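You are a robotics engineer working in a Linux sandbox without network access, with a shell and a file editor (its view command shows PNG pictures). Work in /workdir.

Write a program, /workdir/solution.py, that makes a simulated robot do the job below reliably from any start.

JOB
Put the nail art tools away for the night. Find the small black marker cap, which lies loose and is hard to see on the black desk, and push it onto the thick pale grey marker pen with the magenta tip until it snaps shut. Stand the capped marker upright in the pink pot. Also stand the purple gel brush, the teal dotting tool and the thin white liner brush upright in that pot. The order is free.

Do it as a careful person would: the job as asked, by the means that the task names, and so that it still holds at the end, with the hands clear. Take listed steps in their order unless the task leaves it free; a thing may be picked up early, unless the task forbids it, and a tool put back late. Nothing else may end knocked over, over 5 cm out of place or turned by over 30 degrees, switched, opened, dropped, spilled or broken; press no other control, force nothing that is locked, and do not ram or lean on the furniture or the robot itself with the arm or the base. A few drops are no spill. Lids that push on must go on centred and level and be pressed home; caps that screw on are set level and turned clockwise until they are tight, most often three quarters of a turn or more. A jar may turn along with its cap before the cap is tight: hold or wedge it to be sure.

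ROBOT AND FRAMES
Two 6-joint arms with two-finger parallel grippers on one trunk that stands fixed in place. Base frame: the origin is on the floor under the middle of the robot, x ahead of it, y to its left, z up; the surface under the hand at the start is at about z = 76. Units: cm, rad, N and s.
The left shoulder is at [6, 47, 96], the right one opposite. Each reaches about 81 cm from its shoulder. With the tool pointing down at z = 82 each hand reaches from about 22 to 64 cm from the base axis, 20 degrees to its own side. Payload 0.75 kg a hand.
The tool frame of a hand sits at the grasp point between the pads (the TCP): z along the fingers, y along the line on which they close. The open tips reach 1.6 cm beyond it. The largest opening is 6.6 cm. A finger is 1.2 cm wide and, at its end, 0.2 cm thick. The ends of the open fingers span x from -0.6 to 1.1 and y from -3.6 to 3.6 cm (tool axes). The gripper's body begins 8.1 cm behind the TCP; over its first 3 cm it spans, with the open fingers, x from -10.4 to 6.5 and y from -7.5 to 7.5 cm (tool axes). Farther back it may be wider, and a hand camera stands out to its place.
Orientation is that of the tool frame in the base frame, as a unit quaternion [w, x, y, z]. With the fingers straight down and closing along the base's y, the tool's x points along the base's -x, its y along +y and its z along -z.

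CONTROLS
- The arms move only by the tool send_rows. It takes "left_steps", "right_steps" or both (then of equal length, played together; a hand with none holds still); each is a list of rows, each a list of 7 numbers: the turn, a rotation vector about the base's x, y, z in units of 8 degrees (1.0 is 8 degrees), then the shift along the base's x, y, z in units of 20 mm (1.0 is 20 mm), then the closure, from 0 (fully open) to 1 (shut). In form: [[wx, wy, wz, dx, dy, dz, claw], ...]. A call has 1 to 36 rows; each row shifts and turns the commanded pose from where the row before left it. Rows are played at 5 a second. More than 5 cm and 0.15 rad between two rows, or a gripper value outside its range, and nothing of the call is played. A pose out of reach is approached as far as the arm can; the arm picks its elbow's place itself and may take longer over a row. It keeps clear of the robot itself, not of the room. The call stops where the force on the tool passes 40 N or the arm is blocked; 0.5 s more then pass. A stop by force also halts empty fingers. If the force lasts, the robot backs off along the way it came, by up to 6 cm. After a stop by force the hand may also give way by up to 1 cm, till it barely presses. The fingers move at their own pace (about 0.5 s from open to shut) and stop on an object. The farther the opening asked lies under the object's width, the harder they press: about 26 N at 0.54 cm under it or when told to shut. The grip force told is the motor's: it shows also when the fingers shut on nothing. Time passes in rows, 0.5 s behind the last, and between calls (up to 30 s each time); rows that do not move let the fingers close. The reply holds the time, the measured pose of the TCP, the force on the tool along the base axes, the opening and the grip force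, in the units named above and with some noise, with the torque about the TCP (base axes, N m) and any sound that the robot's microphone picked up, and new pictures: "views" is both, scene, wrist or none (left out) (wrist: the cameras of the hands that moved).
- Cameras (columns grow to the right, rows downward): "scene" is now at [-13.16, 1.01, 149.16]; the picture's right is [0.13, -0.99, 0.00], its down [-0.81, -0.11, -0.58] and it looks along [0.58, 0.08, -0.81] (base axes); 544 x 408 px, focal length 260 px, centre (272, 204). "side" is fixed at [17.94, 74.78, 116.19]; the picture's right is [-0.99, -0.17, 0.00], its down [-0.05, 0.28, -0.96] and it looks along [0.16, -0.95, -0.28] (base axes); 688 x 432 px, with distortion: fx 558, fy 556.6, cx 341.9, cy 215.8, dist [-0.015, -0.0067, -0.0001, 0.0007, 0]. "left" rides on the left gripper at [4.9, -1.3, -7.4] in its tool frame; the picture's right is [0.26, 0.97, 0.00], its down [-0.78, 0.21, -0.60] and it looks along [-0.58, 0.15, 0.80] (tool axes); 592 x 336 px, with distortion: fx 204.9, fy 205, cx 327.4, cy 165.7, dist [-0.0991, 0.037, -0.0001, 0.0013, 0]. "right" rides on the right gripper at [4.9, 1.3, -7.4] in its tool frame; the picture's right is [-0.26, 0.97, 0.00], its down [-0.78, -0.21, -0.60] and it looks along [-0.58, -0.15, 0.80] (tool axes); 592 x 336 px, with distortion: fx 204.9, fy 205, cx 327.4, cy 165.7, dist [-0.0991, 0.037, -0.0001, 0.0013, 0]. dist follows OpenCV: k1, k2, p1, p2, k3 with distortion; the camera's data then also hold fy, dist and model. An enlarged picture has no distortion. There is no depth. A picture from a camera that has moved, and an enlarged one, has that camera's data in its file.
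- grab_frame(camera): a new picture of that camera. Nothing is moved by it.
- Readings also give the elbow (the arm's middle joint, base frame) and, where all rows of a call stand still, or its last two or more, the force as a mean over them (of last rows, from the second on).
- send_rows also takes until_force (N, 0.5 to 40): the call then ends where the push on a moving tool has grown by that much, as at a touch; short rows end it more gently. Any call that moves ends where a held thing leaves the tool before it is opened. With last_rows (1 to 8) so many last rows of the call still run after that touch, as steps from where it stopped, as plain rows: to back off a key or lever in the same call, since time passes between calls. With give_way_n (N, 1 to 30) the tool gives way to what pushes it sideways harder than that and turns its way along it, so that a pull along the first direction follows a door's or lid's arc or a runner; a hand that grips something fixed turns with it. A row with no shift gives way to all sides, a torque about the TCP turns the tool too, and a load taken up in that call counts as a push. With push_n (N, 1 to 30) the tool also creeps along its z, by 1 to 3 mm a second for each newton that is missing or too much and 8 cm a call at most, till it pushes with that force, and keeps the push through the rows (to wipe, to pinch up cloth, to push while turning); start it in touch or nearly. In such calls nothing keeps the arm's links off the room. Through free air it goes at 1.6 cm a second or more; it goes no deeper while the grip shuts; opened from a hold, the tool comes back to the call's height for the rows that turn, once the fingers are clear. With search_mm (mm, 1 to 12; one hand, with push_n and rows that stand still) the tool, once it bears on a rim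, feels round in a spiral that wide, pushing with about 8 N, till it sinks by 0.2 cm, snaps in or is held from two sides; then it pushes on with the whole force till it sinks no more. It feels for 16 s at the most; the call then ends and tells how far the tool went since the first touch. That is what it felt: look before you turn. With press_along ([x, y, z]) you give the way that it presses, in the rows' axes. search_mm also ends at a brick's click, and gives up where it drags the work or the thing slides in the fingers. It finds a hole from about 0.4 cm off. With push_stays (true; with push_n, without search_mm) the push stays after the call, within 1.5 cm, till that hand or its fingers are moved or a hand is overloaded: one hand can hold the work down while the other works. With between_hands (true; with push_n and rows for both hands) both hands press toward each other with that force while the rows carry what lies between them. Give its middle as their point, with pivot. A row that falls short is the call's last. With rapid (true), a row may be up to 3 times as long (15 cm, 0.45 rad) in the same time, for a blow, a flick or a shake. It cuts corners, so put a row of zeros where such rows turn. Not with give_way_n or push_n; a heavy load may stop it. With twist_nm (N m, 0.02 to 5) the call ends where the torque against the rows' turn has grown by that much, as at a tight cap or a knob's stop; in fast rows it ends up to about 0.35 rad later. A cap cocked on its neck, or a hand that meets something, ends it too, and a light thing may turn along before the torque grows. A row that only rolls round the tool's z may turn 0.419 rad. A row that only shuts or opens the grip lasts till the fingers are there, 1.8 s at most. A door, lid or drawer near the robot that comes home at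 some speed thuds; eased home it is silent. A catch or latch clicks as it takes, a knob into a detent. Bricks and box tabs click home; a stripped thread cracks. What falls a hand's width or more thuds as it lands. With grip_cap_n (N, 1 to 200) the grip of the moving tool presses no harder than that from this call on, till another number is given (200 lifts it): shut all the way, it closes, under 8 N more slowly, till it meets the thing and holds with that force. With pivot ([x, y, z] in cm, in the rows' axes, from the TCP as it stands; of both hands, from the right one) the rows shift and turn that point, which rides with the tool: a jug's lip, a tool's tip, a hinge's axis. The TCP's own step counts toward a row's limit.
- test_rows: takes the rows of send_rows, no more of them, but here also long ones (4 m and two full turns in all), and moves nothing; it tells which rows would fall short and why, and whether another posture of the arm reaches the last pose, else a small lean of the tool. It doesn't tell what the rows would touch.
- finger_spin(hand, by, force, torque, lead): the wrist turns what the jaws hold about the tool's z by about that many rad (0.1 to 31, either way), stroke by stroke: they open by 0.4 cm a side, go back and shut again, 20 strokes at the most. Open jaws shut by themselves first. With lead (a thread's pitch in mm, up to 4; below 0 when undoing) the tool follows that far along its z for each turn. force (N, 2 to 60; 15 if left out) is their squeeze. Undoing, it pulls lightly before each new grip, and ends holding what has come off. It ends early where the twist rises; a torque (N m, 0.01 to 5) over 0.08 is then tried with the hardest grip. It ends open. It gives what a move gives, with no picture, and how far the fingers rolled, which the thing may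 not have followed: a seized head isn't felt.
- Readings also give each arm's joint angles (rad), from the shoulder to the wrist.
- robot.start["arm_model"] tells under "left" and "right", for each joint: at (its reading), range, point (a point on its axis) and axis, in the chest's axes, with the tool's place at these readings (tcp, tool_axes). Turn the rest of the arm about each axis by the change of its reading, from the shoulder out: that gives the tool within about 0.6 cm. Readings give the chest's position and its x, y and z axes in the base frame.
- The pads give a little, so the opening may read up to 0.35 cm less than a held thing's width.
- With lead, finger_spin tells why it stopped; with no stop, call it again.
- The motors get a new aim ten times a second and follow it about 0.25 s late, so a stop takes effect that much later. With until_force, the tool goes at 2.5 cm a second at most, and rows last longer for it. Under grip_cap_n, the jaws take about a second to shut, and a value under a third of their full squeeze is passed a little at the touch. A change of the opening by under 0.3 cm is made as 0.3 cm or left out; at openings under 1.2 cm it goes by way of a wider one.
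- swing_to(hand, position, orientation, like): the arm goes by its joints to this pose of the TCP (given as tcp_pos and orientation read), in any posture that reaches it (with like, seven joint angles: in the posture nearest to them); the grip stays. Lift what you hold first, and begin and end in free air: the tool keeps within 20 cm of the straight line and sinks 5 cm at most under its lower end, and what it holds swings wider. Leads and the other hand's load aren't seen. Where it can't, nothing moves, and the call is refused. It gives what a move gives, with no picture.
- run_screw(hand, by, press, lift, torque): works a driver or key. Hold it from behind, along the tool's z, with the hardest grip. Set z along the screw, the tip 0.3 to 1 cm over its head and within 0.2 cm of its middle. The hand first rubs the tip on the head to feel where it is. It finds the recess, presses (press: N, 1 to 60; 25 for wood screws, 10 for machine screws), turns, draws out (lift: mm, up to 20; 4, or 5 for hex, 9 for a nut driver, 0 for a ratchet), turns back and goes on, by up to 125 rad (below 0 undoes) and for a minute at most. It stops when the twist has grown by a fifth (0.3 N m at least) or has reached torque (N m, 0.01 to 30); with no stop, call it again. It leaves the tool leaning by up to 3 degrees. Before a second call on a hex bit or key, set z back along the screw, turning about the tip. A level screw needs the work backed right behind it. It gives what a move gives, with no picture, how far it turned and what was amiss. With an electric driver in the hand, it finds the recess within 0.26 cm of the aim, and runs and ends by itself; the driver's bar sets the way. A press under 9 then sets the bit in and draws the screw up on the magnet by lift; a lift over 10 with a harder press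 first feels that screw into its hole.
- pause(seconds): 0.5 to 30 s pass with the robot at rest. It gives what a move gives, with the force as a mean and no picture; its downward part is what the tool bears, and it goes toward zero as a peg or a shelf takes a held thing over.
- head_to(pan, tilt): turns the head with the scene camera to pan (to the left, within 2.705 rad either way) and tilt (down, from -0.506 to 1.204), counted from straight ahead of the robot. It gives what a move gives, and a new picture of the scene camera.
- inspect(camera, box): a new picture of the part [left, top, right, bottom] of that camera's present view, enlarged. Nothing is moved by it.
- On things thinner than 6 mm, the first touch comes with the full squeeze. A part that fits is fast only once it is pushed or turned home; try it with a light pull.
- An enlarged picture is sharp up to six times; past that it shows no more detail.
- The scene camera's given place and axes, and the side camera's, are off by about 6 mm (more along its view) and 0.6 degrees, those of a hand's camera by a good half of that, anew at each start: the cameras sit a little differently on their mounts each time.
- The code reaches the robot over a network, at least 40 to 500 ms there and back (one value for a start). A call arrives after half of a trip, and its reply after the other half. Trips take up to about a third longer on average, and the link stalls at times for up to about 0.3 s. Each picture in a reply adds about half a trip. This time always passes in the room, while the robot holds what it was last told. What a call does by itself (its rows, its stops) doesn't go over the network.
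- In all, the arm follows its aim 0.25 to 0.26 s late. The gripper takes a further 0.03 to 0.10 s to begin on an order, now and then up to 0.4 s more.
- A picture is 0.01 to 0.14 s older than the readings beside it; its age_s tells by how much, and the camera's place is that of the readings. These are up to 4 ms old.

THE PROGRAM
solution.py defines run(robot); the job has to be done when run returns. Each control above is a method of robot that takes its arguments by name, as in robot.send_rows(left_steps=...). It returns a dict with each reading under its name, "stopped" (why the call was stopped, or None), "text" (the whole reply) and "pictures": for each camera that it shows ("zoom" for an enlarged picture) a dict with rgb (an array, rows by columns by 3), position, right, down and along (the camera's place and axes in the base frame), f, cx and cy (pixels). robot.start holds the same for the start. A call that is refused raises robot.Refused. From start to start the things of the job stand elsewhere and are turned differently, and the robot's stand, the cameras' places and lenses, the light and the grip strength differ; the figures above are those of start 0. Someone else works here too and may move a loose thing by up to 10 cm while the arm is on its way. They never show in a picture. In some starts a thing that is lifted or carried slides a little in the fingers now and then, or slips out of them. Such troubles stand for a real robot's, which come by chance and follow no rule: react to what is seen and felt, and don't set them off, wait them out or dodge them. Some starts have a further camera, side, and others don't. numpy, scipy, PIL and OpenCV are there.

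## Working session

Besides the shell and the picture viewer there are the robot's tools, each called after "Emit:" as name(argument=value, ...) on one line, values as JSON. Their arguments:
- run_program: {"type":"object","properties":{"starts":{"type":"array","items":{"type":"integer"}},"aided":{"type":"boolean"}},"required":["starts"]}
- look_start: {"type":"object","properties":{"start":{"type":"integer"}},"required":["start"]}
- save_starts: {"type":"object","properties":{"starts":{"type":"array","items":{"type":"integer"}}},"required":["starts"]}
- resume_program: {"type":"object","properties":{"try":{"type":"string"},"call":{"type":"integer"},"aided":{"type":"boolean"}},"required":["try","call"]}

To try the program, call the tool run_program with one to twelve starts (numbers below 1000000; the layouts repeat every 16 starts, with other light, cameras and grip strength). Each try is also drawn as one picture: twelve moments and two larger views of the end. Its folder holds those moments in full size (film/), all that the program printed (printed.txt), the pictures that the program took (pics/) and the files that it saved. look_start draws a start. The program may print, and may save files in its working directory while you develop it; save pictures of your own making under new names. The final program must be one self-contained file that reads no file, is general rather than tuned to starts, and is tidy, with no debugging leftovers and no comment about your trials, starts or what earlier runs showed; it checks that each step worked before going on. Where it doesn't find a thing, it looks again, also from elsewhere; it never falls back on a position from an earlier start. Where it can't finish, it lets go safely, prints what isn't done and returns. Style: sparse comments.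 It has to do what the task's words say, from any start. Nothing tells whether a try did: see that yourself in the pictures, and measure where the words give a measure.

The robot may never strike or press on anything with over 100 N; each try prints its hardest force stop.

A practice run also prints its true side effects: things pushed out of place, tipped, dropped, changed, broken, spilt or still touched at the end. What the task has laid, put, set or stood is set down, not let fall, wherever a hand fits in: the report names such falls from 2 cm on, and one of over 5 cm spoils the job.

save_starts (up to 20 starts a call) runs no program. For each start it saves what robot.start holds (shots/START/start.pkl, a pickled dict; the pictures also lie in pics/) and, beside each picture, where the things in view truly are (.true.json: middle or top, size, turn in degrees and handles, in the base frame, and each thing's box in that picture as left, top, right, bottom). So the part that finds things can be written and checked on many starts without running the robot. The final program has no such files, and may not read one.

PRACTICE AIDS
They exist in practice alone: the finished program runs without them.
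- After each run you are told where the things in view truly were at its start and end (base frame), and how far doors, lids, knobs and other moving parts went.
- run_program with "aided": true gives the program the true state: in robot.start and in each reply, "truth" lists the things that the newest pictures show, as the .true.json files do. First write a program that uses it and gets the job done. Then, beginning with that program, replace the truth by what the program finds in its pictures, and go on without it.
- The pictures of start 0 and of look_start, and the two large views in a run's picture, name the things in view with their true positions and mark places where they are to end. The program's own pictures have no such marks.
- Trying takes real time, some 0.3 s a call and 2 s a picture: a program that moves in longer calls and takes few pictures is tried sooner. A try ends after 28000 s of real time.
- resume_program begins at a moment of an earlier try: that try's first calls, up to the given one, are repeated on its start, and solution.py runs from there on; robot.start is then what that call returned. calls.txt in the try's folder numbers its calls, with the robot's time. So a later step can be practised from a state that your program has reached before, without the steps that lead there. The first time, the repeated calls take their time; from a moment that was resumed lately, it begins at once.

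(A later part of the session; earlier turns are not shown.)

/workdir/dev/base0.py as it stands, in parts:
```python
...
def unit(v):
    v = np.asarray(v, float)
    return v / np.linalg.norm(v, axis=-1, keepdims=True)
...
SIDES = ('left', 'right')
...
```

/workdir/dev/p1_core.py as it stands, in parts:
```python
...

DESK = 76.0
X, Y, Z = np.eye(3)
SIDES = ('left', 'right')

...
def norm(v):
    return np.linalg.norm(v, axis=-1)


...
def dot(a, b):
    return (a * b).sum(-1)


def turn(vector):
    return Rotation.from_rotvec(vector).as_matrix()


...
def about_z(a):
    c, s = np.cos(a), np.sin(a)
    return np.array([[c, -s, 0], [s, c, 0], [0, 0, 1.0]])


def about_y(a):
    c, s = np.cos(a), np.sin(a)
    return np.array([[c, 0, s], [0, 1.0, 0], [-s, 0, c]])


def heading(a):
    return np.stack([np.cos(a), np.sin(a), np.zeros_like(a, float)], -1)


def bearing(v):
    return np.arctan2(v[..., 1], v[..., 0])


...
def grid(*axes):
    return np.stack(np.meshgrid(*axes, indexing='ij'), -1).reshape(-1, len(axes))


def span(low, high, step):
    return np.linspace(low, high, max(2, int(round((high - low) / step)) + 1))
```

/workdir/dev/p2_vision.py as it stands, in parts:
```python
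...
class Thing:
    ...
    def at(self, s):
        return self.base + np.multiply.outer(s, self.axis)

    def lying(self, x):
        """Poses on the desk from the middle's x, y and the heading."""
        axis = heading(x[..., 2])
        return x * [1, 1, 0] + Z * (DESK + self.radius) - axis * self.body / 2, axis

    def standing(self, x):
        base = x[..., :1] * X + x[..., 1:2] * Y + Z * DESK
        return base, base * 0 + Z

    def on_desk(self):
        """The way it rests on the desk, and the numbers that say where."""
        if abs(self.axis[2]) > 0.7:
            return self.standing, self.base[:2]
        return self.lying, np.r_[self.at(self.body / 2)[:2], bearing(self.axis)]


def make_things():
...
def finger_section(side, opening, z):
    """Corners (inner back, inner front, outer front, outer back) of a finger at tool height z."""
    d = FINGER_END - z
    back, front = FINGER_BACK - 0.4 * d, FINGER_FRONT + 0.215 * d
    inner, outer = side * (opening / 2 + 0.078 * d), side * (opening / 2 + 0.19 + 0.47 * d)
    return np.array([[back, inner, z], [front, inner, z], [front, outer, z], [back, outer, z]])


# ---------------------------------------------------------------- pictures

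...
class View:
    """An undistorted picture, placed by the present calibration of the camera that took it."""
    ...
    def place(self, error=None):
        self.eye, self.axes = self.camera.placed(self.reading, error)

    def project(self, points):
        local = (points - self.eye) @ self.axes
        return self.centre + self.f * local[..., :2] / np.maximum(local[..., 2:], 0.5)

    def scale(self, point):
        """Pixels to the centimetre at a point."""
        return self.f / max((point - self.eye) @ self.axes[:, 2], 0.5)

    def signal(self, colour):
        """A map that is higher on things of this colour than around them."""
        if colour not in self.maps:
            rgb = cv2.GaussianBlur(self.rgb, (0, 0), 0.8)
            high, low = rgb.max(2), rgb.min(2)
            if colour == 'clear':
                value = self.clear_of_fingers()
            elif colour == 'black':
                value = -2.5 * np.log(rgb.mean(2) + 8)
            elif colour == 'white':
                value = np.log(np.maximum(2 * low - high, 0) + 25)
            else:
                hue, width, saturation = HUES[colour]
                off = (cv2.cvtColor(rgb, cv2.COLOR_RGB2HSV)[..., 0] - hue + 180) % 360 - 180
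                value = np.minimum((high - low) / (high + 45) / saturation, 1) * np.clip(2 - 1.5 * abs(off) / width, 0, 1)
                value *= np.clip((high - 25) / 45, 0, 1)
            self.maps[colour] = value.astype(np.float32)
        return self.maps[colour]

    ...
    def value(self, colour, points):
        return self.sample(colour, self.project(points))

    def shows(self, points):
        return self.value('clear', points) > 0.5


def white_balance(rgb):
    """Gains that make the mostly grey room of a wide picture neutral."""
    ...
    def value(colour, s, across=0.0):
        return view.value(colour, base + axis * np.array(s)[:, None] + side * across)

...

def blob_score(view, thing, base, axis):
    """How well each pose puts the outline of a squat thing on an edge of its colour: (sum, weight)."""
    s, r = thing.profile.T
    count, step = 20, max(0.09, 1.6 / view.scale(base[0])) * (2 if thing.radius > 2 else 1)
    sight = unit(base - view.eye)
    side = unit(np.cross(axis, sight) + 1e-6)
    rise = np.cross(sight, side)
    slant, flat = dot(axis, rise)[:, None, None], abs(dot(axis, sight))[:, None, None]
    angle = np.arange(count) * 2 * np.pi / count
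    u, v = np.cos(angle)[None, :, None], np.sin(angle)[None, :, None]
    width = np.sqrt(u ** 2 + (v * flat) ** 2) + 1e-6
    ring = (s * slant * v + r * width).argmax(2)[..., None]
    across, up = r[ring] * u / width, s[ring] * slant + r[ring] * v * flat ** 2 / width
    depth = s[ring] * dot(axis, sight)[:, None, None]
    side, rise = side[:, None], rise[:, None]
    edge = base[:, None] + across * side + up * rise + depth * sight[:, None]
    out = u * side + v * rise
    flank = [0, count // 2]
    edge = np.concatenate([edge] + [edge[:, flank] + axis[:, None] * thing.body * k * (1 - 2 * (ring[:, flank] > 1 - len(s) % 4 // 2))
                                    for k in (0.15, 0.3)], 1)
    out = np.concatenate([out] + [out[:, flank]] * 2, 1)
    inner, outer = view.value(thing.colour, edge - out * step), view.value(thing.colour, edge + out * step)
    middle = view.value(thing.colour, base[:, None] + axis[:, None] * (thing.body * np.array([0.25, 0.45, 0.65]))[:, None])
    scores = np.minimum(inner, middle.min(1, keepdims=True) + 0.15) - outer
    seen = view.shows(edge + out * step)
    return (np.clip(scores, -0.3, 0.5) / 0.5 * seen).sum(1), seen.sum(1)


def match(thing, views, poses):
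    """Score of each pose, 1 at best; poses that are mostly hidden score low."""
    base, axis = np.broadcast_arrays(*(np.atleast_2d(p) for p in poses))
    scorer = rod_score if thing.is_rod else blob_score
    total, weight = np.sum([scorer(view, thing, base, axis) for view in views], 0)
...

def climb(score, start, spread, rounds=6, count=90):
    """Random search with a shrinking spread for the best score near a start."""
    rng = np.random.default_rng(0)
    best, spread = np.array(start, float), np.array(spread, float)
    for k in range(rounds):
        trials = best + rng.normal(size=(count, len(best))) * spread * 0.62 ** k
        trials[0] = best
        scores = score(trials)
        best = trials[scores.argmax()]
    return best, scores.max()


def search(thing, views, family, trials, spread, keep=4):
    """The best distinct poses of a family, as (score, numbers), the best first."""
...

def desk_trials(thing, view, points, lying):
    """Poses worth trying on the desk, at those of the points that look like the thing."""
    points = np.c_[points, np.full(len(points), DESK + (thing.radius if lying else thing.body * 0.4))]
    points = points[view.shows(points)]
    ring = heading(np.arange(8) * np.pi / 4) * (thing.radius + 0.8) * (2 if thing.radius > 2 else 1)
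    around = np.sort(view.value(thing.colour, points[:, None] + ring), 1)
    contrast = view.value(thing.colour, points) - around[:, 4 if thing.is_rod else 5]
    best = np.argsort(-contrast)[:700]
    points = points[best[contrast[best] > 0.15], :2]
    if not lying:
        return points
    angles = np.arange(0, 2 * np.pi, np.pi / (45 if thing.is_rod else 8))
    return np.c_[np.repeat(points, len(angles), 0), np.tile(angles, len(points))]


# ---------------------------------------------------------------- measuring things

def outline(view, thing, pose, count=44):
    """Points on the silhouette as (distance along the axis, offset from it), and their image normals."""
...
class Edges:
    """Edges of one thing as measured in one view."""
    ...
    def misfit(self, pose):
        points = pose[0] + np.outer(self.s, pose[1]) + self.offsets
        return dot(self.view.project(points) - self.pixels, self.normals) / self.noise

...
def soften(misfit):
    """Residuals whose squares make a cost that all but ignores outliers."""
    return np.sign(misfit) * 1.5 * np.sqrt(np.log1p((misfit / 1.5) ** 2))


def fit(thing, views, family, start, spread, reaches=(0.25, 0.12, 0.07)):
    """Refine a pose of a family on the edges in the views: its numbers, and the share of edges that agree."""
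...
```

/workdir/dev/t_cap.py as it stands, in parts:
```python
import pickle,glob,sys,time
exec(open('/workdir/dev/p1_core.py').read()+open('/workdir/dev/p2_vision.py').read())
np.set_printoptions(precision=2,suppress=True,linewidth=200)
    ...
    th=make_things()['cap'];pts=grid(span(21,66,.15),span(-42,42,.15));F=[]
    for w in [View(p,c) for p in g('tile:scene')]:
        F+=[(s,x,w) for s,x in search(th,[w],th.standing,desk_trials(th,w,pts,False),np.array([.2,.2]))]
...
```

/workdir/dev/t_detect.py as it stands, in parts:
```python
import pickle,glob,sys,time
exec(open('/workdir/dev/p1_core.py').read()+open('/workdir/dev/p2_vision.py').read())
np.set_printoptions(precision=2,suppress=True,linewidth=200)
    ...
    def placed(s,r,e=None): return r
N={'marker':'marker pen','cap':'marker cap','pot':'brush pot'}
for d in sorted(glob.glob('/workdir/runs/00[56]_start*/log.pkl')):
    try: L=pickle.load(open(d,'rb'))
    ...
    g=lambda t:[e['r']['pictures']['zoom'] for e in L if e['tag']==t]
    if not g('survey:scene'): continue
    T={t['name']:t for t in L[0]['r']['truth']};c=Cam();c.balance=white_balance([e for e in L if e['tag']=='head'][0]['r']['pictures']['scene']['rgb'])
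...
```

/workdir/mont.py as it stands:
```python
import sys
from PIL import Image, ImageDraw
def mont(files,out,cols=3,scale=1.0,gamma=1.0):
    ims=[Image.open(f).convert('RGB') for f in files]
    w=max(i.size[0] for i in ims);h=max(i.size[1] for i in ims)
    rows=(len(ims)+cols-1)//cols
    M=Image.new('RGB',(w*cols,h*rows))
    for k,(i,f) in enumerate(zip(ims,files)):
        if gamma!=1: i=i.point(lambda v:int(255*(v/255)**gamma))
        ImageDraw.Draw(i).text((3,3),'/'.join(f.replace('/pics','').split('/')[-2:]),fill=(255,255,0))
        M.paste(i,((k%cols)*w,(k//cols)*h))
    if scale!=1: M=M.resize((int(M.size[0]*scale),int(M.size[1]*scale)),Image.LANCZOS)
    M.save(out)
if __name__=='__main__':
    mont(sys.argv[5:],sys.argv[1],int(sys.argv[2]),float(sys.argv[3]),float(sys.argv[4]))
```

View /workdir/v/m.png

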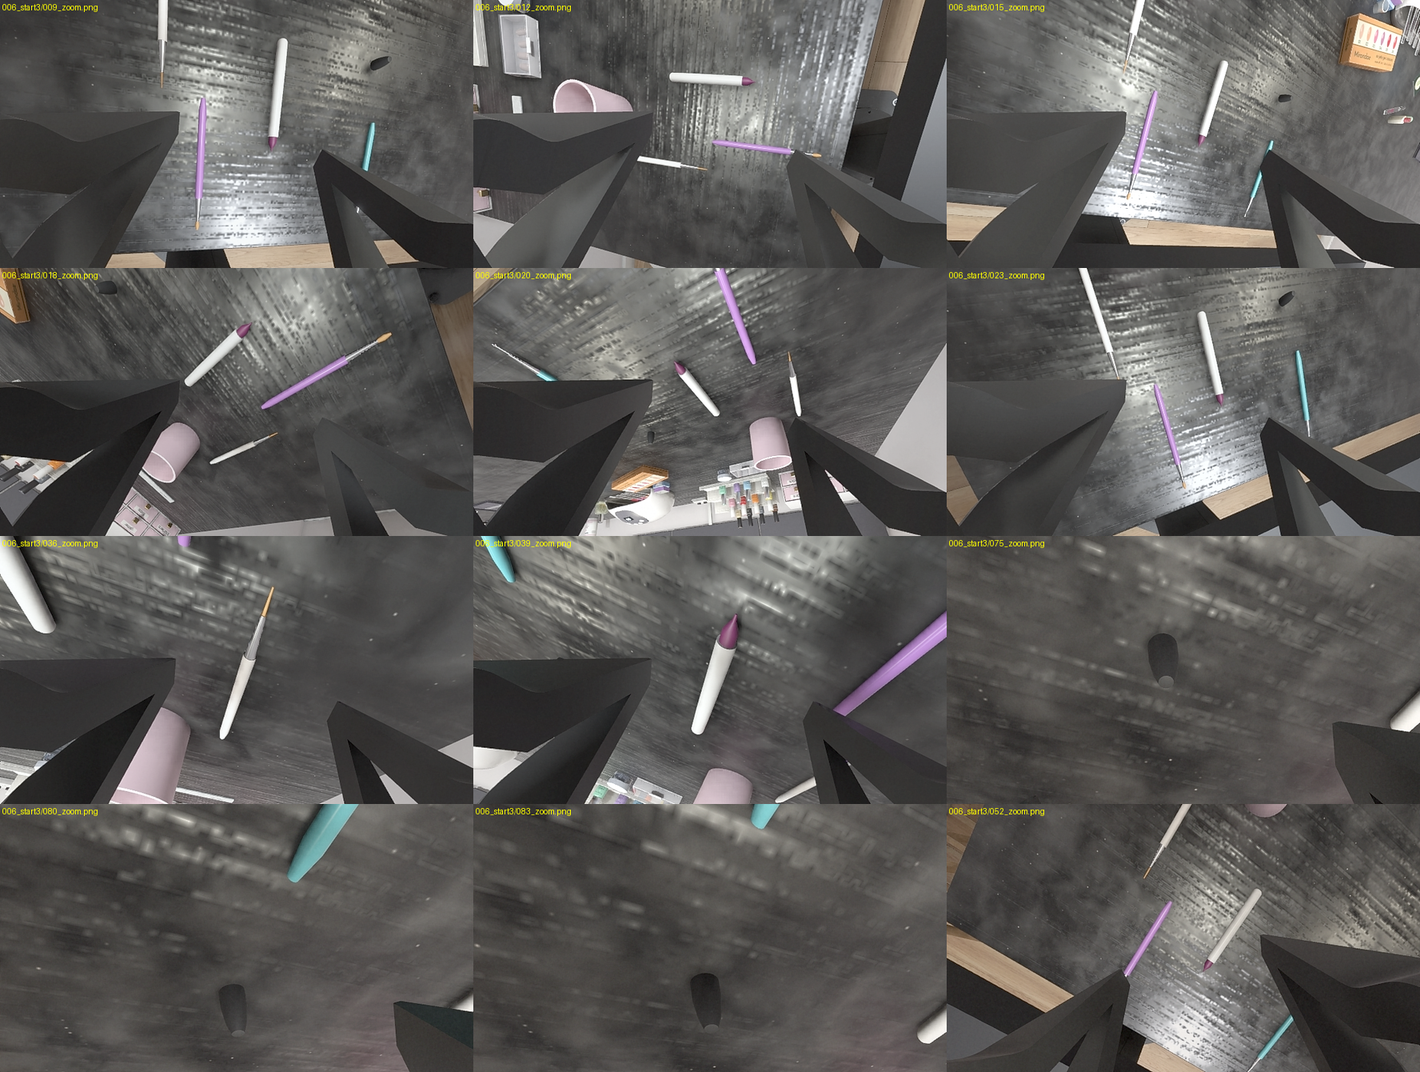

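```bash
cd /workdir; python3 - <<'E'
s=open('dev/p2_vision.py').read()
old=s[s.index("def blob_score"):s.index("def climb")]
new='''def blob_score(view, thing, base, axis):
    """How well each pose puts the outline of a squat thing on an edge of its colour: (sum, weight)."""
    s, r = thing.profile.T
    step = max(0.09, 1.6 / view.scale(base[0])) * (2 if thing.radius > 2 else 1)
    sight = unit(base - view.eye)[:, None]
    side = unit(np.cross(axis[:, None], sight) + 1e-6)
    rise = np.cross(sight, side)
    slant, depth = dot(axis[:, None], rise)[..., None], dot(axis[:, None], sight)[..., None]
    u, v = heading(np.r_[np.arange(16) * np.pi / 8, 0, 0, 0, np.pi, np.pi, np.pi]).T[:2, None, :, None]
    width = np.hypot(u, v * depth) + 1e-6
    ring = (s * slant * v + r * width).argmax(2)[..., None]
    level = s[ring]
    level[:, 16:, 0] = np.tile([0.25, 0.45, 0.7], 2) * thing.body
    radius = np.interp(level, s, r)
    edge = base[:, None] + level * axis[:, None] + radius * (u * side + v * depth ** 2 * rise) / width
    out = (u * side + v * rise) * step
    core = base[:, None] + axis[:, None] * thing.body * np.array([[0.25], [0.45], [0.65]])
    inner = np.minimum(view.value(thing.colour, edge - out), view.value(thing.colour, core).min(1, keepdims=True) + 0.15)
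    seen = view.shows(edge + out)
    scores = np.clip(inner - view.value(thing.colour, edge + out), -0.3, 0.4) / 0.4
    return (scores * seen).sum(1), seen.sum(1)


def match(thing, views, poses):
    """Score of each pose, 1 at best; poses that are mostly hidden score low."""
    base, axis = np.broadcast_arrays(*(np.atleast_2d(p) for p in poses))
    scorer = rod_score if thing.is_rod else blob_score
    total, weight = np.sum([scorer(view, thing, base, axis) for view in views], 0)
    return total / np.maximum(weight + len(views), (9 if thing.is_rod else 17) * len(views))


'''
s=s.replace(old,new)
open('dev/p2_vision.py','w').write(s)
E
cat > dev/p3_arm.py <<'E'
# ---------------------------------------------------------------- the robot's geometry and its errors

def tidy_rotation(matrix):
    return Rotation.from_matrix(matrix).as_matrix()


def camera_pose(picture):
    axes = np.stack([picture['right'], picture['down'], picture['along']], 1)
    return np.array(picture['position'], float), tidy_rotation(axes)


def read_pose(reply, side):
    w, x, y, z = reply[side + '_orientation']
    return np.array(reply[side + '_tcp_pos'], float), Rotation.from_quat([x, y, z, w]).as_matrix()


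class Head:
    """The scene camera. Its error is a shift and a turn in its own axes."""

    name, SPREAD = 'scene', np.array([0.5, 0.5, 0.8, 0.01, 0.01, 0.01])

    def __init__(self, picture):
        self.error, self.doubt, self.balance = np.zeros(6), 1.5, white_balance(picture['rgb'])

    def reading(self, picture):
        return camera_pose(picture)

    def placed(self, reading, error=None):
        error = self.error if error is None else error
        position, axes = reading
        return position + axes @ error[:3], axes @ turn(error[3:])


class Arm:
    """Kinematics of an arm. Its error holds joint offsets, a shift and a lean of the shoulder, a shift and a
    turn of the camera's mount, and the sag of three joints."""

    UPPER, FORE, HAND, BEND = 30.585, 30.0, 19.97, 0.19595
    SPREAD = np.array([0.04] * 6 + [0.6] * 3 + [0.01] * 2 + [0.25] * 3 + [0.007] * 3 + [0.02] * 3)
    LOW = np.array([-1.0, -1.6, 0.45, -2.7, 0.35, -2.92])
    HIGH = np.array([2.2, 1.12, 2.8, 2.7, 2.08, 2.92])

    def __init__(self, name, start):
        self.name, self.mirror = name, -1 if name == 'left' else 1
        self.shoulder = np.array([6.0, -47.0 * self.mirror, 96.0])
        self.error, self.doubt = np.zeros(len(self.SPREAD)), 0.5
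        self.lens = start['pictures'][name]
        self.balance = white_balance(self.lens['rgb'])
        (position, rotation), (eye, axes) = read_pose(start, name), camera_pose(self.lens)
        self.mount = rotation.T @ (eye - position), rotation.T @ axes

    def chain(self, q):
        """Elbow, wrist and tool rotation for joint angles."""
        waist = about_z(self.mirror * q[0])
        elbow = self.shoulder + waist @ about_y(q[1] + self.BEND)[:, 2] * self.UPPER
        forearm = waist @ about_y(q[1] + q[2])
        rotation = forearm @ about_z(self.mirror * q[3]) @ about_y(q[4]) @ about_z(self.mirror * q[5])
        return elbow, elbow + forearm[:, 2] * self.FORE, rotation

    def forward(self, q):
        _, wrist, rotation = self.chain(q)
        return wrist + rotation[:, 2] * self.HAND, rotation

    def inverse(self, position, rotation):
        wrist = position - rotation[:, 2] * self.HAND - self.shoulder
        cosine = (wrist @ wrist - self.UPPER ** 2 - self.FORE ** 2) / (2 * self.UPPER * self.FORE)
        bend = np.arccos(np.clip(cosine, -1, 1))
        lift = np.arctan2(norm(wrist[:2]), wrist[2]) - np.arctan2(self.FORE * np.sin(bend), self.UPPER + self.FORE * np.cos(bend))
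        m = (about_z(bearing(wrist)) @ about_y(lift + bend)).T @ rotation
        return np.array([self.mirror * bearing(wrist), lift - self.BEND, bend + self.BEND, self.mirror * bearing(m[:, 2]),
                         np.arccos(np.clip(m[2, 2], -1, 1)), self.mirror * np.arctan2(m[2, 1], -m[2, 0])])

    def pose(self, q, error=None):
        """Where the tool truly is at these readings."""
        error = self.error if error is None else error
        fore = np.sin(q[1] + q[2])
        hand = np.sin(q[4]) * np.cos(q[1] + q[2]) + np.cos(q[4]) * np.cos(q[3]) * fore
        sag = np.array([0, np.sin(q[1] + self.BEND), fore - 1, 0, hand, 0]) * error[[0, 17, 18, 0, 19, 0]]
        position, rotation = self.forward(q + error[:6] + sag)
        lean = turn(np.r_[error[9:11], 0])
        return self.shoulder + error[6:9] + lean @ (position - self.shoulder), lean @ rotation

    def joints(self, position, rotation):
        """The readings at which the tool truly is at this pose."""
        aim, aim_rotation = position, rotation
        for _ in range(3):
            q = self.inverse(aim, aim_rotation)
            got, got_rotation = self.pose(q)
            aim, aim_rotation = aim + position - got, rotation @ got_rotation.T @ self.forward(q)[1]
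        return self.inverse(aim, aim_rotation)

    def slack(self, q):
        """How far joint angles lie inside their useful range."""
        return min((q - self.LOW).min(), (self.HIGH - q).min())

    def reading(self, picture):
        eye, axes = camera_pose(picture)
        rotation = axes @ self.mount[1].T
        return self.inverse(eye - rotation @ self.mount[0], rotation)

    def placed(self, q, error=None):
        error = self.error if error is None else error
        position, rotation = self.pose(q, error)
        return position + rotation @ (self.mount[0] + error[11:14]), rotation @ turn(error[14:17]) @ self.mount[1]


E
cat > dev/p4_cal.py <<'E'
# ---------------------------------------------------------------- calibration

def floating(thing):
    """Poses near those on the desk, with a free height and pitch besides."""
    def family(x):
        base, axis = thing.lying(x[..., :3])
        return base + Z * (x[..., 3:4] - x[..., 4:5] * thing.body / 2), unit(axis + Z * x[..., 4:5])
    return family


def sight_rod(view, rod, doubt):
    """Edges of a lying rod in a view whose camera may be off by some centimetres, or None."""
    _, x = rod.on_desk()
    family = floating(rod)
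    steps = span(-doubt, doubt, 0.3)
    trials = grid(span(-doubt, doubt, 0.6), steps, span(-0.06, 0.06, 0.2 / doubt) * doubt, [0], [0])
    trials[:, :2] = trials[:, :2] @ about_z(x[2])[:2, :2].T
    spread = np.array([0.4, 0.4, 0.04, 0.4 * doubt, 0.02 * doubt])
    score, x = search(rod, [view], family, trials + np.r_[x, 0, 0], spread, keep=2)[0]
    if score < 0.35:
        return None
    x, share = fit(rod, [view], family, x, spread)
    return Edges(view, rod, family(x), 0.08) if share > 0.4 else None


def adjust(sightings, blur=1.0):
    """Fit the errors of the cameras and the places of the things on the desk to all sightings together."""
    cameras = list({e.view.camera: None for e in sightings})
    views = list({e.view: None for e in sightings})
    places = {e.thing: e.thing.on_desk() for e in sightings}
    spreads = [c.SPREAD for c in cameras] + [np.array([3, 3, 0.3])[:len(x)] for _, x in places.values()]
    cuts, spread = np.cumsum([len(s) for s in spreads])[:-1], np.concatenate(spreads)

    def residuals(z):
        parts = np.split(z * spread, cuts)
        for camera, error in zip(cameras, parts):
            camera.error = error
        for (thing, (family, x)), shift in zip(places.items(), parts[len(cameras):]):
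            thing.pose = family(x + shift)
        for view in views:
            view.place()
        return np.concatenate([soften(e.misfit(e.thing.pose) / blur) for e in sightings] + [z])

    z = np.zeros(len(spread))
    z[:cuts[len(cameras) - 1]] = np.concatenate([c.error / c.SPREAD for c in cameras])
    residuals(least_squares(residuals, z, max_nfev=15, ftol=1e-4).x)


E
cat > dev/t_cal.py <<'E'
import pickle,glob,sys,time
exec(''.join(open(f'/workdir/dev/{p}.py').read() for p in('p1_core','p2_vision','p3_arm','p4_cal')))
np.set_printoptions(precision=2,suppress=True,linewidth=220)
N={'marker':'marker pen','cap':'marker cap','pot':'brush pot'}
def load(d):
    L=pickle.load(open(d+'/log.pkl','rb'));st=L[0]['r']
    g=lambda t:[e['r']['pictures']['zoom'] for e in L if e['tag']==t]
    T={t['name']:t for t in st['truth']};head=Head([e for e in L if e['tag']=='head'][0]['r']['pictures']['scene'])
    arms={h:Arm(h,st) for h in SIDES};things=make_things();v=View(g('survey:scene')[0],head);S=[]
    rods=[t for t in things.values() if t.is_rod]
    for th in rods:
        s,x=search(th,[v],th.lying,desk_trials(th,v,grid(span(21,66,.3),span(-42,42,.3)),True),np.array([.3,.3,.04]))[0]
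        x,q=fit(th,[v],th.lying,x,[.5,.5,.05]);th.pose=th.lying(x);S.append(Edges(v,th,th.pose,.1))
    return g,T,head,arms,things,rods,S
if __name__=='__main__':
  for d in sys.argv[1:]:
    g,T,head,arms,things,rods,S=load(d);t0=time.time();V=[]
    for h in SIDES:
        for i,p in enumerate(g('cal:'+h)):
            v=View(p,arms[h],6.6);V.append(v);E=[sight_rod(v,r,4.5 if i<2 else 1.5) for r in rods]
            print(''.join(r.name[0] if e else '-' for r,e in zip(rods,E)),end=' ')
            S+=[e for e in E if e]
            if i<3:
                for b in (20,4): adjust(S,b)
    for b in (4,1): adjust(S,b)
    S=[Edges(v,r,r.pose,.1) for v in [S[0].view]+V for r in rods];adjust(S)
    print('\n',d,round(time.time()-t0))
    for h in SIDES:
        e=arms[h].error;m=np.concatenate([abs(s.misfit(s.thing.pose))*s.noise for s in S if s.view.camera is arms[h]])
        print(h[0],'px',np.percentile(m,[50,90]),len(m),'dq',np.degrees(e[:6]).round(1),'sh',e[6:9],'ln',np.degrees(e[9:11]),'cam',e[11:14],np.degrees(e[14:17]),'sag',np.degrees(e[17:]))
    print([ (r.at(r.length/2)[:2]-T[N.get(r.name,r.name)]['centre'][:2]).round(2) for r in rods],[round(float(np.degrees(bearing(-r.axis))),1) for r in rods])
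    for s in S: s.view.maps={};s.view.rgb=None
    pickle.dump(([(s.view.camera.name,V.index(s.view) if s.view in V else -1,s.view.reading,s.view.f,s.view.centre,s.thing.name,s.s,s.offsets,s.normals,s.pixels,s.noise) for s in S],{h:arms[h].mount for h in SIDES},{h:arms[h].error for h in SIDES},{r.name:r.pose for r in rods}),open('/tmp/cal_'+d.split('_')[-1]+'.pkl','wb'))
E
timeout 280 python3 dev/t_detect.py | cut -c1-230 & timeout 500 python3 dev/t_cal.py runs/006_start3 runs/006_start12 > /tmp/o2; wait; cat /tmp/o2
```

```text
5_start1 mar 0.93/0.71f0.71 q0.92 e0.0| gel 0.66/0.00f0.42 q0.59 e0.2| dot 0.63/0.00f0.50 q0.60 e0.1| lin 0.92/0.00f0.73 q0.93 e0.2| cap 0.76/0.70 q0.54 e15.2| pot 0.96/0.00 q0.62 e0.3|  [ 0.25 -0.46] 2.4
5_start10 mar 0.92/0.71f0.71 q0.90 e0.0| gel 0.64/0.00f0.40 q0.64 e0.1| dot 0.64/0.00f0.49 q0.60 e0.2| lin 0.93/0.00f0.74 q0.93 e0.3| cap 0.79/0.73 q0.45 e16.8| pot 0.96/0.11 q0.57 e0.1|  [ 0.48 -0.28] 2.5
5_start12 mar 0.93/0.71f0.71 q0.84 e0.0| gel 0.65/0.00f0.44 q0.70 e0.5| dot 0.67/0.00f0.53 q0.58 e0.6| lin 0.90/0.00f0.72 q0.93 e0.5| cap 0.92/0.66 q0.60 e15.3| pot 0.96/0.06 q0.74 e0.1|  [ 0.19 -1.04] 2.4
5_start13 mar 0.93/0.71 q0.82 e0.0| gel 0.63/0.00f0.41 q0.56 e0.4| dot 0.63/0.00f0.50 q0.60 e0.6| lin 0.92/0.00f0.75 q0.93 e0.5| cap 0.90/0.79 q0.67 e5.5| pot 0.96/0.06 q0.74 e0.5|  [ 0.34 -0.5 ] 2.7
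5_start14 mar 0.93/0.71f0.71 q0.92 e0.0| gel 0.63/0.00f0.43 q0.73 e0.1| dot 0.65/0.00f0.49 q0.60 e0.2| lin 0.93/0.00f0.73 q0.93 e0.1| cap 0.80/0.71 q0.47 e15.2| pot 0.96/0.09 q0.68 e0.3|  [ 0.29 -0.34] 2.8
5_start4 mar 0.93/0.71f0.71 q0.92 e0.0| gel 0.69/0.00f0.46 q0.91 e0.1| dot 0.68/0.00f0.55 q0.71 e0.4| lin 0.93/0.00f0.73 q0.93 e0.1| cap 0.74/0.67 q0.53 e27.7| pot 0.96/0.09 q0.51 e0.4|  [0.42 0.2 ] 2.6
5_start7 mar 0.93/0.71 q0.90 e0.0| gel 0.64/0.00f0.40 q0.55 e0.3| dot 0.60/0.00f0.47 q0.51 e0.1| lin 0.93/0.00f0.77 q0.93 e0.2| cap 0.69/0.68 q0.62 e15.0| pot 0.96/0.04 q0.66 e0.3|  [-0.85 -0.93] 2.7
5_start8 mar 0.93/0.71 q0.90 e0.0| gel 0.63/0.00f0.39 q0.51 e0.2| dot 0.62/0.00f0.50 q0.56 e0.0| lin 0.93/0.00f0.76 q0.93 e0.3| cap 0.69/0.65 q0.74 e0.1| pot 0.96/0.33 q0.68 e0.5|  [ 0.1  -0.51] 2.0
5_start9 mar 0.93/0.71f0.71 q0.90 e0.0| gel 0.66/0.00f0.42 q0.66 e0.1| dot 0.62/0.00f0.49 q0.56 e0.1| lin 0.93/0.00f0.74 q0.93 e0.3| cap 0.69/0.69 q0.43 e13.0| pot 0.96/0.06 q0.74 e0.2|  [ 0.44 -0.7 ] 2.2
6_start11 mar 0.93/0.71f0.71 q0.90 e0.0| gel 0.64/0.00f0.43 q0.73 e0.1| dot 0.66/0.00f0.52 q0.64 e0.3| lin 0.92/0.57f0.73 q0.93 e0.2| cap 0.78/0.69 q0.51 e16.8| pot 0.96/0.07 q0.60 e0.3|  [-0.4   0.81] 2.1
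6_start12 mar 0.93/0.71f0.71 q0.82 e0.0| gel 0.66/0.00f0.45 q0.73 e0.5| dot 0.67/0.00f0.53 q0.58 e0.6| lin 0.91/0.00f0.74 q0.93 e0.5| cap 0.93/0.66 q0.62 e15.3| pot 0.96/0.05 q0.79 e0.1|  [ 0.2  -1.04] 2.8
6_start3 mar 0.93/0.71 q0.82 e0.0| gel 0.65/0.00f0.43 q0.68 e0.3| dot 0.65/0.00f0.52 q0.56 e0.3| lin 0.93/0.00f0.74 q0.93 e0.3| cap 0.79/0.65 q0.45 e16.9| pot 0.96/0.00 q0.72 e0.1|  [1.4  0.07] 2.4
6_start8 mar 0.93/0.71 q0.90 e0.0| gel 0.63/0.00f0.39 q0.51 e0.2| dot 0.62/0.00f0.50 q0.56 e0.0| lin 0.93/0.00f0.77 q0.93 e0.3| cap 0.69/0.65 q0.74 e0.1| pot 0.96/0.33 q0.68 e0.5|  [ 0.1  -0.51] 2.2
6_start9 mar 0.93/0.71f0.71 q0.90 e0.0| gel 0.65/0.00f0.42 q0.61 e0.1| dot 0.63/0.00f0.50 q0.53 e0.1| lin 0.93/0.00f0.74 q0.93 e0.3| cap 0.71/0.68 q0.43 e13.2| pot 0.96/0.08 q0.77 e0.2|  [ 0.45 -0.69] 2.8
mgdl mg-l mgdl mg-l mgdl mgdl mg-l mg-l mgdl mg-l mgdl mgdl mgdl mgdl mg-l mgdl mgdl mg-l 
 runs/006_start3 17
l px [0.31 0.78] 1066 dq [-0.7 -0.5  0.2  0.7 -1.   2. ] sh [-0.26  0.2   0.1 ] ln [0.44 0.01] cam [-0.62  0.02 -0.12] [ 0.39  0.09 -0.03] sag [ 0.32 -0.17  0.1 ]
r px [0.29 1.03] 1239 dq [ 0.7 -0.9  0.4 -0.9 -3.3 -0.1] sh [-0.35  0.41 -0.08] ln [-0.33  0.33] cam [0.26 0.17 0.32] [ 0.37  0.04 -0.02] sag [-0.04  0.11 -0.1 ]
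[array([0.31, 0.58]), array([0.34, 0.49]), array([0.59, 0.57]), array([0.22, 0.61])] [0.6, 0.5, 0.8, 0.6]
mgdl mgd- mgd- mgdl mgd- mg-l mgdl mg-l mg-l mgdl mgdl mgdl mgd- mgdl mgd- mgdl mgdl mgdl 
 runs/006_start12 16
l px [0.38 1.05] 1169 dq [-0.3 -0.6  0.2  1.4 -1.1 -0.1] sh [-0.39 -0.06 -0.23] ln [0.22 0.09] cam [ 0.03 -0.11 -0.37] [0.12 0.01 0.03] sag [-0.03  0.19 -0.04]
r px [0.4  1.13] 1314 dq [ 0.5  0.6 -0.4 -3.3 -0.6  2.7] sh [-0.84  0.29 -0.31] ln [ 0.41 -0.02] cam [-0.29  0.04  0.48] [ 0.13 -0.12  0.06] sag [-0.33  0.25 -0.05]
[array([-0.19, -0.31]), array([-0.07, -0.29]), array([-0.09, -0.22]), array([-0.14, -0.36])] [-0.2, -0.3, -0.2, -0.1]
```

```bash
cd /workdir; cat > /tmp/a.py <<'E'
import sys;sys.argv=sys.argv[:1]
exec(open('/workdir/dev/t_cal.py').read().split("if __name__")[0])
g,T,head,arms,things,rods,S=load('runs/006_start12')
th=things['cap'];w=View(g('tile:scene')[0],head)
pts=grid(span(21,66,.15),span(-42,42,.15))
F=search(th,[w],th.standing,desk_trials(th,w,pts,False),np.array([.2,.2]));print(F,T['marker cap']['centre'])
im=(255*(np.clip(w.rgb,0,255)/255)**.6).astype(np.uint8);im=cv2.resize(im,None,fx=2,fy=2,interpolation=0)
for s,x in F:
    ss,off,n=outline(w,th,th.standing(x));b,a=th.standing(x)
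    for p in w.project(b+np.outer(ss,a)+off): cv2.circle(im,(int(p[0]*2),int(p[1]*2)),1,(0,255,0))
sg=w.signal('black');sg=cv2.normalize(sg,None,0,255,cv2.NORM_MINMAX).astype(np.uint8)
cv2.imwrite('v/m.png',np.hstack([im[...,::-1],np.vstack([cv2.cvtColor(sg,8),w.rgb[...,::-1].clip(0,255).astype(np.uint8)])]))
E
timeout 100 python3 /tmp/a.py
```

```text
[(np.float64(0.9257825963637408), array([39.65, -5.02])), (np.float64(0.8603766759236654), array([35.88, -5.  ])), (np.float64(0.5248334718787152), array([38.11, -7.3 ])), (np.float64(0.5172042846679688), array([ 39.3 , -23.28]))] [45.0, -18.0, 77.1]
```

View /workdir/v/m.png

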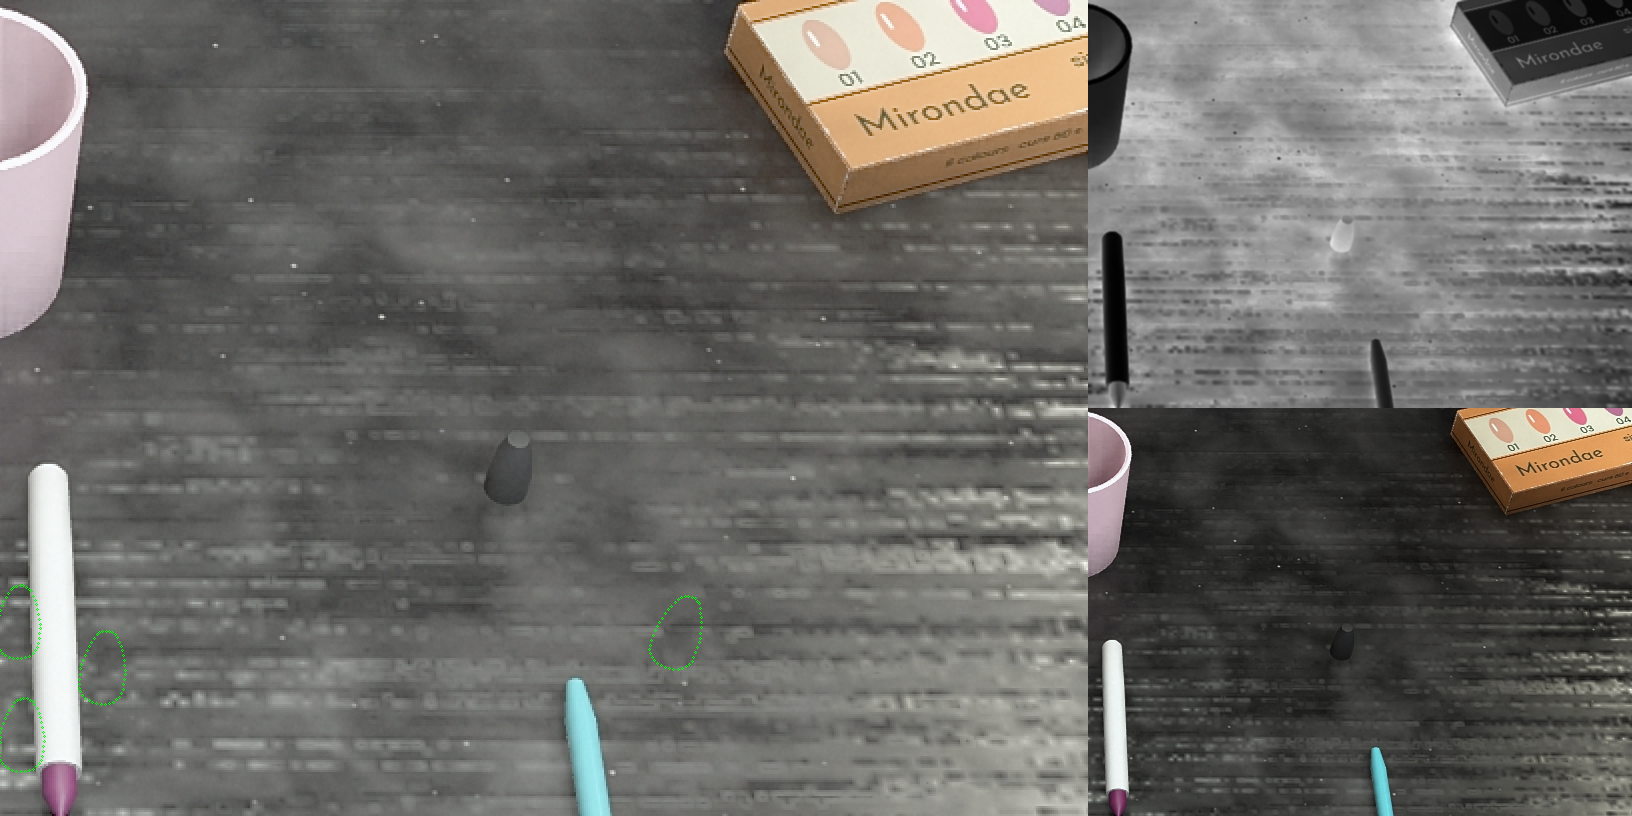

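```bash
cd /workdir; python3 - <<'E'
s=open('dev/p2_vision.py').read()
old=s[s.index("def desk_trials"):s.index("# ---------------------------------------------------------------- measuring")]
new='''def desk_trials(thing, views, centre, reach, lying):
    """Poses worth trying on the desk around a centre: those at the spots that look most like the thing."""
    step = 0.2 if thing.length < 3 else 0.3
    xs, ys = (span(max(c - reach, low), min(c + reach, high), step) for c, (low, high) in zip(centre, DESK_AREA))
    points = grid(xs, ys, [DESK + (thing.radius if lying else thing.body * 0.35)])
    ring = (heading(np.arange(12) * np.pi / 6)[:, :2] * (thing.radius * 1.3 + 0.6) / step).round().astype(int)
    total, count = 0, 0.5
    for view in views:
        seen = view.shows(points).reshape(len(xs), -1)
        value = ndimage.uniform_filter(view.value(thing.colour, points).reshape(seen.shape), 3 if step < 0.3 else 1)
        rises = [np.clip(value - np.roll(value, shift, (0, 1)), -0.5, 0.4) * np.roll(seen, shift, (0, 1)) for shift in ring]
        total, count = total + np.mean(rises, 0) * seen, count + seen
    contrast = (total / count).ravel()
    peaks = ndimage.maximum_filter(total / count, 3).ravel() - contrast < 0.04
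    best = np.argsort(-contrast * peaks)[:400]
    points = points[best[contrast[best] > 0.03], :2]
    if not lying:
        return points
    angles = np.arange(0, 2 * np.pi, np.pi / (45 if thing.is_rod else 8))
    return np.c_[np.repeat(points, len(angles), 0), np.tile(angles, len(points))]


'''
s=s.replace(old,new)
s=s.replace("""                value = -2.5 * np.log(rgb.mean(2) + 8)
""","""                value = -2.5 * np.log(ndimage.grey_opening(rgb.mean(2), 5) + 8)
""")
open('dev/p2_vision.py','w').write(s)
s=open('dev/p1_core.py').read()
s=s.replace("DESK = 76.0\n","DESK = 76.0\nDESK_AREA = ((20.0, 64.0), (-42.0, 42.0))\n")
open('dev/p1_core.py','w').write(s)
s=open('dev/t_cal.py').read()
s=s.replace("desk_trials(th,v,grid(span(21,66,.3),span(-42,42,.3)),True)","desk_trials(th,[v],(42,0),50,True)")
s=s[:s.index("    for s in S: s.view.maps")]+'''    for r in rods:
        for nm,sel in(('flank',lambda s:(s.s>1.5)&(s.s<r.body-.1)),('butt',lambda s:s.s<.1),('taper',lambda s:(s.s>.1)&(s.s<1.5)),('seam',lambda s:abs(s.s-r.body)<.01),('tip',lambda s:s.s>r.body+.1)):
            m=np.concatenate([(-s.misfit(r.pose)*s.noise)[sel(s)] for s in S if s.thing is r and s.view.camera is not head])
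            if len(m): print(r.name[:3],nm,len(m),np.percentile(m,[25,50,75]),end='; ')
        print()
    cap=things['cap'];tiles=[View(p,head) for p in g('tile:scene')]
    for nm,vs in (('hands',V),('tile',tiles[:1]),('all',V+tiles),('close',[View(p,arms['right'],6.6) for p in g('cap:right')[:1]])):
        t0=time.time();F=search(cap,vs,cap.standing,desk_trials(cap,vs,(42,0),50,False),np.array([.2,.2]))
        print(nm,[(round(float(s),2),(x-T['marker cap']['centre'][:2]).round(1).tolist()) for s,x in F[:3]],round(time.time()-t0,1))
    ims=[]
    for h in SIDES:
        v=[v for v in V if v.camera is arms[h]][1];im=(255*(np.clip(v.rgb,0,255)/255)**.55).astype(np.uint8);im=cv2.resize(im,None,fx=2,fy=2)
        p,R=arms[h].pose(v.reading)
        for sd in(-1,1):
            a,b=(v.project(p+finger_section(sd,6.6,z)@R.T)*2 for z in(1.6,-2))
            for i in range(4):
                for t in np.linspace(0,1,12): cv2.circle(im,tuple((a[i]*(1-t)+b[i]*t).astype(int).tolist()),1,(0,255,0))
        ims.append(im[150:600,250:1000])
    cv2.imwrite('v/f'+d.split('_')[-1]+'.png',np.hstack(ims)[...,::-1])
'''
open('dev/t_cal.py','w').write(s)
E
timeout 500 python3 dev/t_cal.py runs/006_start3 runs/006_start8 > /tmp/o1 & timeout 500 python3 dev/t_cal.py runs/006_start12 runs/006_start11 > /tmp/o2; wait; cat /tmp/o1 /tmp/o2 | grep -v "^mg"; python3 mont.py v/m.png 1 1 1 v/fstart3.png v/fstart12.png v/fstart11.png
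```

```text
 runs/006_start3 21
l px [0.31 0.78] 1066 dq [-0.7 -0.5  0.2  0.7 -1.   1.9] sh [-0.28  0.2   0.11] ln [0.44 0.01] cam [-0.62  0.02 -0.12] [ 0.39  0.1  -0.03] sag [ 0.32 -0.17  0.1 ]
r px [0.29 1.  ] 1242 dq [ 0.7 -0.8  0.4 -0.9 -3.3 -0.1] sh [-0.33  0.4  -0.07] ln [-0.3   0.34] cam [0.26 0.16 0.32] [ 0.37  0.04 -0.02] sag [-0.05  0.12 -0.1 ]
[array([0.31, 0.59]), array([0.34, 0.5 ]), array([0.59, 0.59]), array([0.21, 0.62])] [0.6, 0.5, 0.8, 0.6]
mar flank 478 [-0.63 -0.32 -0.08]; mar butt 85 [-0.21 -0.04  0.15]; mar taper 98 [-0.83 -0.58 -0.34]; mar seam 72 [-0.06  0.08  0.25]; mar tip 105 [-0.39 -0.09  0.3 ]; 
gel flank 485 [0.32 0.58 0.81]; gel butt 88 [-0.3   0.05  0.29]; gel taper 85 [0.24 0.66 0.85]; gel seam 54 [-0.1   0.04  0.19]; 
dot flank 210 [0.16 0.31 0.45]; dot butt 46 [-0.19  0.01  0.24]; dot taper 46 [0.24 0.56 0.69]; dot seam 32 [-0.1   0.    0.16]; 
lin flank 365 [-0.01  0.1   0.22]; lin butt 30 [-0.11 -0.01  0.08]; lin taper 29 [0.06 0.18 0.33]; 
hands [(0.59, [0.1, 1.2]), (0.4, [-8.8, 12.3]), (0.36, [-11.4, 28.0])] 1.6
tile [(0.59, [-0.1, 1.1]), (0.54, [-1.2, 6.9]), (0.52, [-8.2, 0.6])] 0.1
all [(0.54, [0.2, 0.9]), (0.4, [-8.8, 12.3]), (0.32, [-11.4, 27.9])] 1.0
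close [(0.75, [0.1, 0.3]), (0.54, [5.4, 1.2]), (0.45, [-1.4, 1.6])] 0.1
 runs/006_start8 20
l px [0.43 1.22] 1126 dq [ 1.3  0.4  0.1 -3.1 -0.2 -1.1] sh [ 0.31 -0.02 -0.21] ln [-0.15 -0.26] cam [ 0.06 -0.03 -0.44] [-0.22 -0.08  0.04] sag [ 0.1  -0.18  0.01]
r px [0.28 1.01] 1245 dq [ 0.5  0.4  0.  -3.4 -0.5 -3.2] sh [-0.45  0.55  0.22] ln [-0.22 -0.17] cam [ 0.11 -0.22  0.4 ] [ 0.1   0.07 -0.04] sag [-0.18 -0.05 -0.05]
[array([ 0.01, -0.03]), array([ 0.19, -0.03]), array([0.09, 0.13]), array([ 0.03, -0.16])] [-0.2, -0.4, -0.3, -0.4]
mar flank 468 [-0.63 -0.16  0.06]; mar butt 90 [-0.27 -0.06  0.12]; mar taper 105 [-0.91 -0.45 -0.18]; mar seam 72 [0.02 0.14 0.27]; mar tip 94 [-0.45 -0.09  0.35]; 
gel flank 468 [0.47 0.83 1.05]; gel butt 89 [-0.2  -0.    0.26]; gel taper 90 [0.54 0.81 1.1 ]; gel seam 48 [-0.17  0.17  0.44]; 
dot flank 270 [0.07 0.37 0.68]; dot butt 55 [-0.22 -0.04  0.24]; dot taper 57 [0.41 0.67 0.9 ]; dot seam 32 [-0.12  0.1   0.2 ]; 
lin flank 367 [-0.05  0.13  0.27]; lin butt 30 [-0.25  0.01  0.12]; lin taper 36 [-0.01  0.26  0.45]; 
hands [(0.77, [-0.1, 0.2]), (0.3, [-9.1, 11.8]), (0.3, [-7.0, 14.0])] 1.6
tile [(0.66, [-0.7, 0.2]), (0.58, [-9.2, 11.9]), (0.57, [-1.6, 5.9])] 0.2
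all [(0.73, [-0.1, 0.2]), (0.32, [-9.1, 11.8]), (0.28, [-6.9, 14.0])] 1.2
close [(0.82, [0.1, -0.1]), (0.5, [4.9, 0.8]), (0.48, [3.8, -2.7])] 0.1
 runs/006_start12 26
l px [0.38 1.05] 1169 dq [-0.3 -0.6  0.2  1.4 -1.1 -0.1] sh [-0.39 -0.06 -0.23] ln [0.22 0.09] cam [ 0.03 -0.11 -0.37] [0.12 0.01 0.03] sag [-0.03  0.19 -0.04]
r px [0.4  1.13] 1314 dq [ 0.5  0.6 -0.4 -3.3 -0.6  2.7] sh [-0.84  0.29 -0.31] ln [ 0.41 -0.02] cam [-0.29  0.04  0.48] [ 0.13 -0.12  0.06] sag [-0.33  0.25 -0.05]
[array([-0.19, -0.31]), array([-0.07, -0.29]), array([-0.09, -0.22]), array([-0.14, -0.36])] [-0.2, -0.3, -0.2, -0.1]
mar flank 480 [-1.08 -0.51 -0.3 ]; mar butt 83 [-0.22 -0.06  0.18]; mar taper 98 [-1.25 -0.65 -0.42]; mar seam 72 [-0.07  0.04  0.14]; mar tip 99 [-0.49 -0.2   0.13]; 
gel flank 473 [0.35 0.58 0.97]; gel butt 91 [-0.3   0.01  0.29]; gel taper 88 [0.33 0.62 0.86]; gel seam 63 [-0.12  0.07  0.24]; 
dot flank 327 [0.22 0.49 0.61]; dot butt 56 [-0.28 -0.03  0.16]; dot taper 73 [0.27 0.48 0.7 ]; dot seam 36 [-0.19  0.06  0.29]; 
lin flank 343 [-0.08  0.04  0.15]; lin butt 48 [-0.17 -0.08  0.11]; lin taper 53 [0.05 0.2  0.36]; 
hands [(0.62, [-0.3, 0.0]), (0.5, [-10.9, 12.8]), (0.47, [6.8, 18.0])] 1.4
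tile [(0.58, [-0.7, 0.1]), (0.55, [-10.0, 11.7]), (0.54, [-8.8, -0.3])] 0.1
all [(0.57, [-0.3, -0.1]), (0.41, [-10.9, 12.8]), (0.41, [6.8, 18.0])] 1.1
close [(0.85, [-0.5, -0.4]), (0.53, [4.5, 0.2]), (0.49, [5.9, -5.1])] 0.1
 runs/006_start11 20
l px [0.4  1.18] 1047 dq [-0.3  0.5 -0.3 -0.  -0.9  1.3] sh [-0.35  0.14  0.39] ln [0.14 0.4 ] cam [-0.31 -0.14  0.33] [ 0.17 -0.07  0.01] sag [-0.46 -0.23  0.09]
r px [0.37 1.37] 1084 dq [ 0.5 -0.9  0.2 -1.9 -1.2 -1.6] sh [-0.43  0.4  -0.1 ] ln [-0.73 -0.21] cam [-0.04  0.13  0.57] [ 0.02  0.28 -0.08] sag [ 0.19 -0.44 -0.03]
[array([0.08, 0.13]), array([0.23, 0.1 ]), array([0.24, 0.28]), array([0.1 , 0.05])] [0.0, -0.1, -0.0, -0.1]
mar flank 478 [-0.55 -0.21  0.02]; mar butt 85 [-0.18  0.03  0.23]; mar taper 102 [-0.88 -0.46 -0.18]; mar seam 72 [-0.07  0.03  0.12]; mar tip 96 [-0.56 -0.14  0.24]; 
gel flank 403 [0.37 0.64 1.25]; gel butt 87 [-0.37 -0.06  0.25]; gel taper 88 [0.48 0.73 1.08]; gel seam 33 [-0.17  0.02  0.21]; 
dot flank 252 [0.37 0.66 0.91]; dot butt 44 [-0.31 -0.08  0.12]; dot taper 45 [0.38 0.77 0.91]; dot seam 36 [-0.17 -0.08  0.09]; 
lin flank 265 [0.15 0.29 0.4 ]; lin butt 24 [-0.16 -0.05  0.04]; lin taper 21 [0.33 0.47 0.69]; 
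hands [(0.36, [-11.5, 27.4]), (0.33, [-9.0, 11.9]), (0.33, [-5.8, 12.0])] 1.3
tile [(0.67, [-0.4, 0.5]), (0.57, [-4.2, 3.3]), (0.53, [-9.7, 12.1])] 0.1
all [(0.33, [-9.0, 11.9]), (0.32, [-11.5, 27.4]), (0.31, [-5.8, 12.1])] 0.9
close [(0.78, [0.1, 0.0]), (0.55, [-0.8, 3.2]), (0.51, [5.1, 0.6])] 0.1
```

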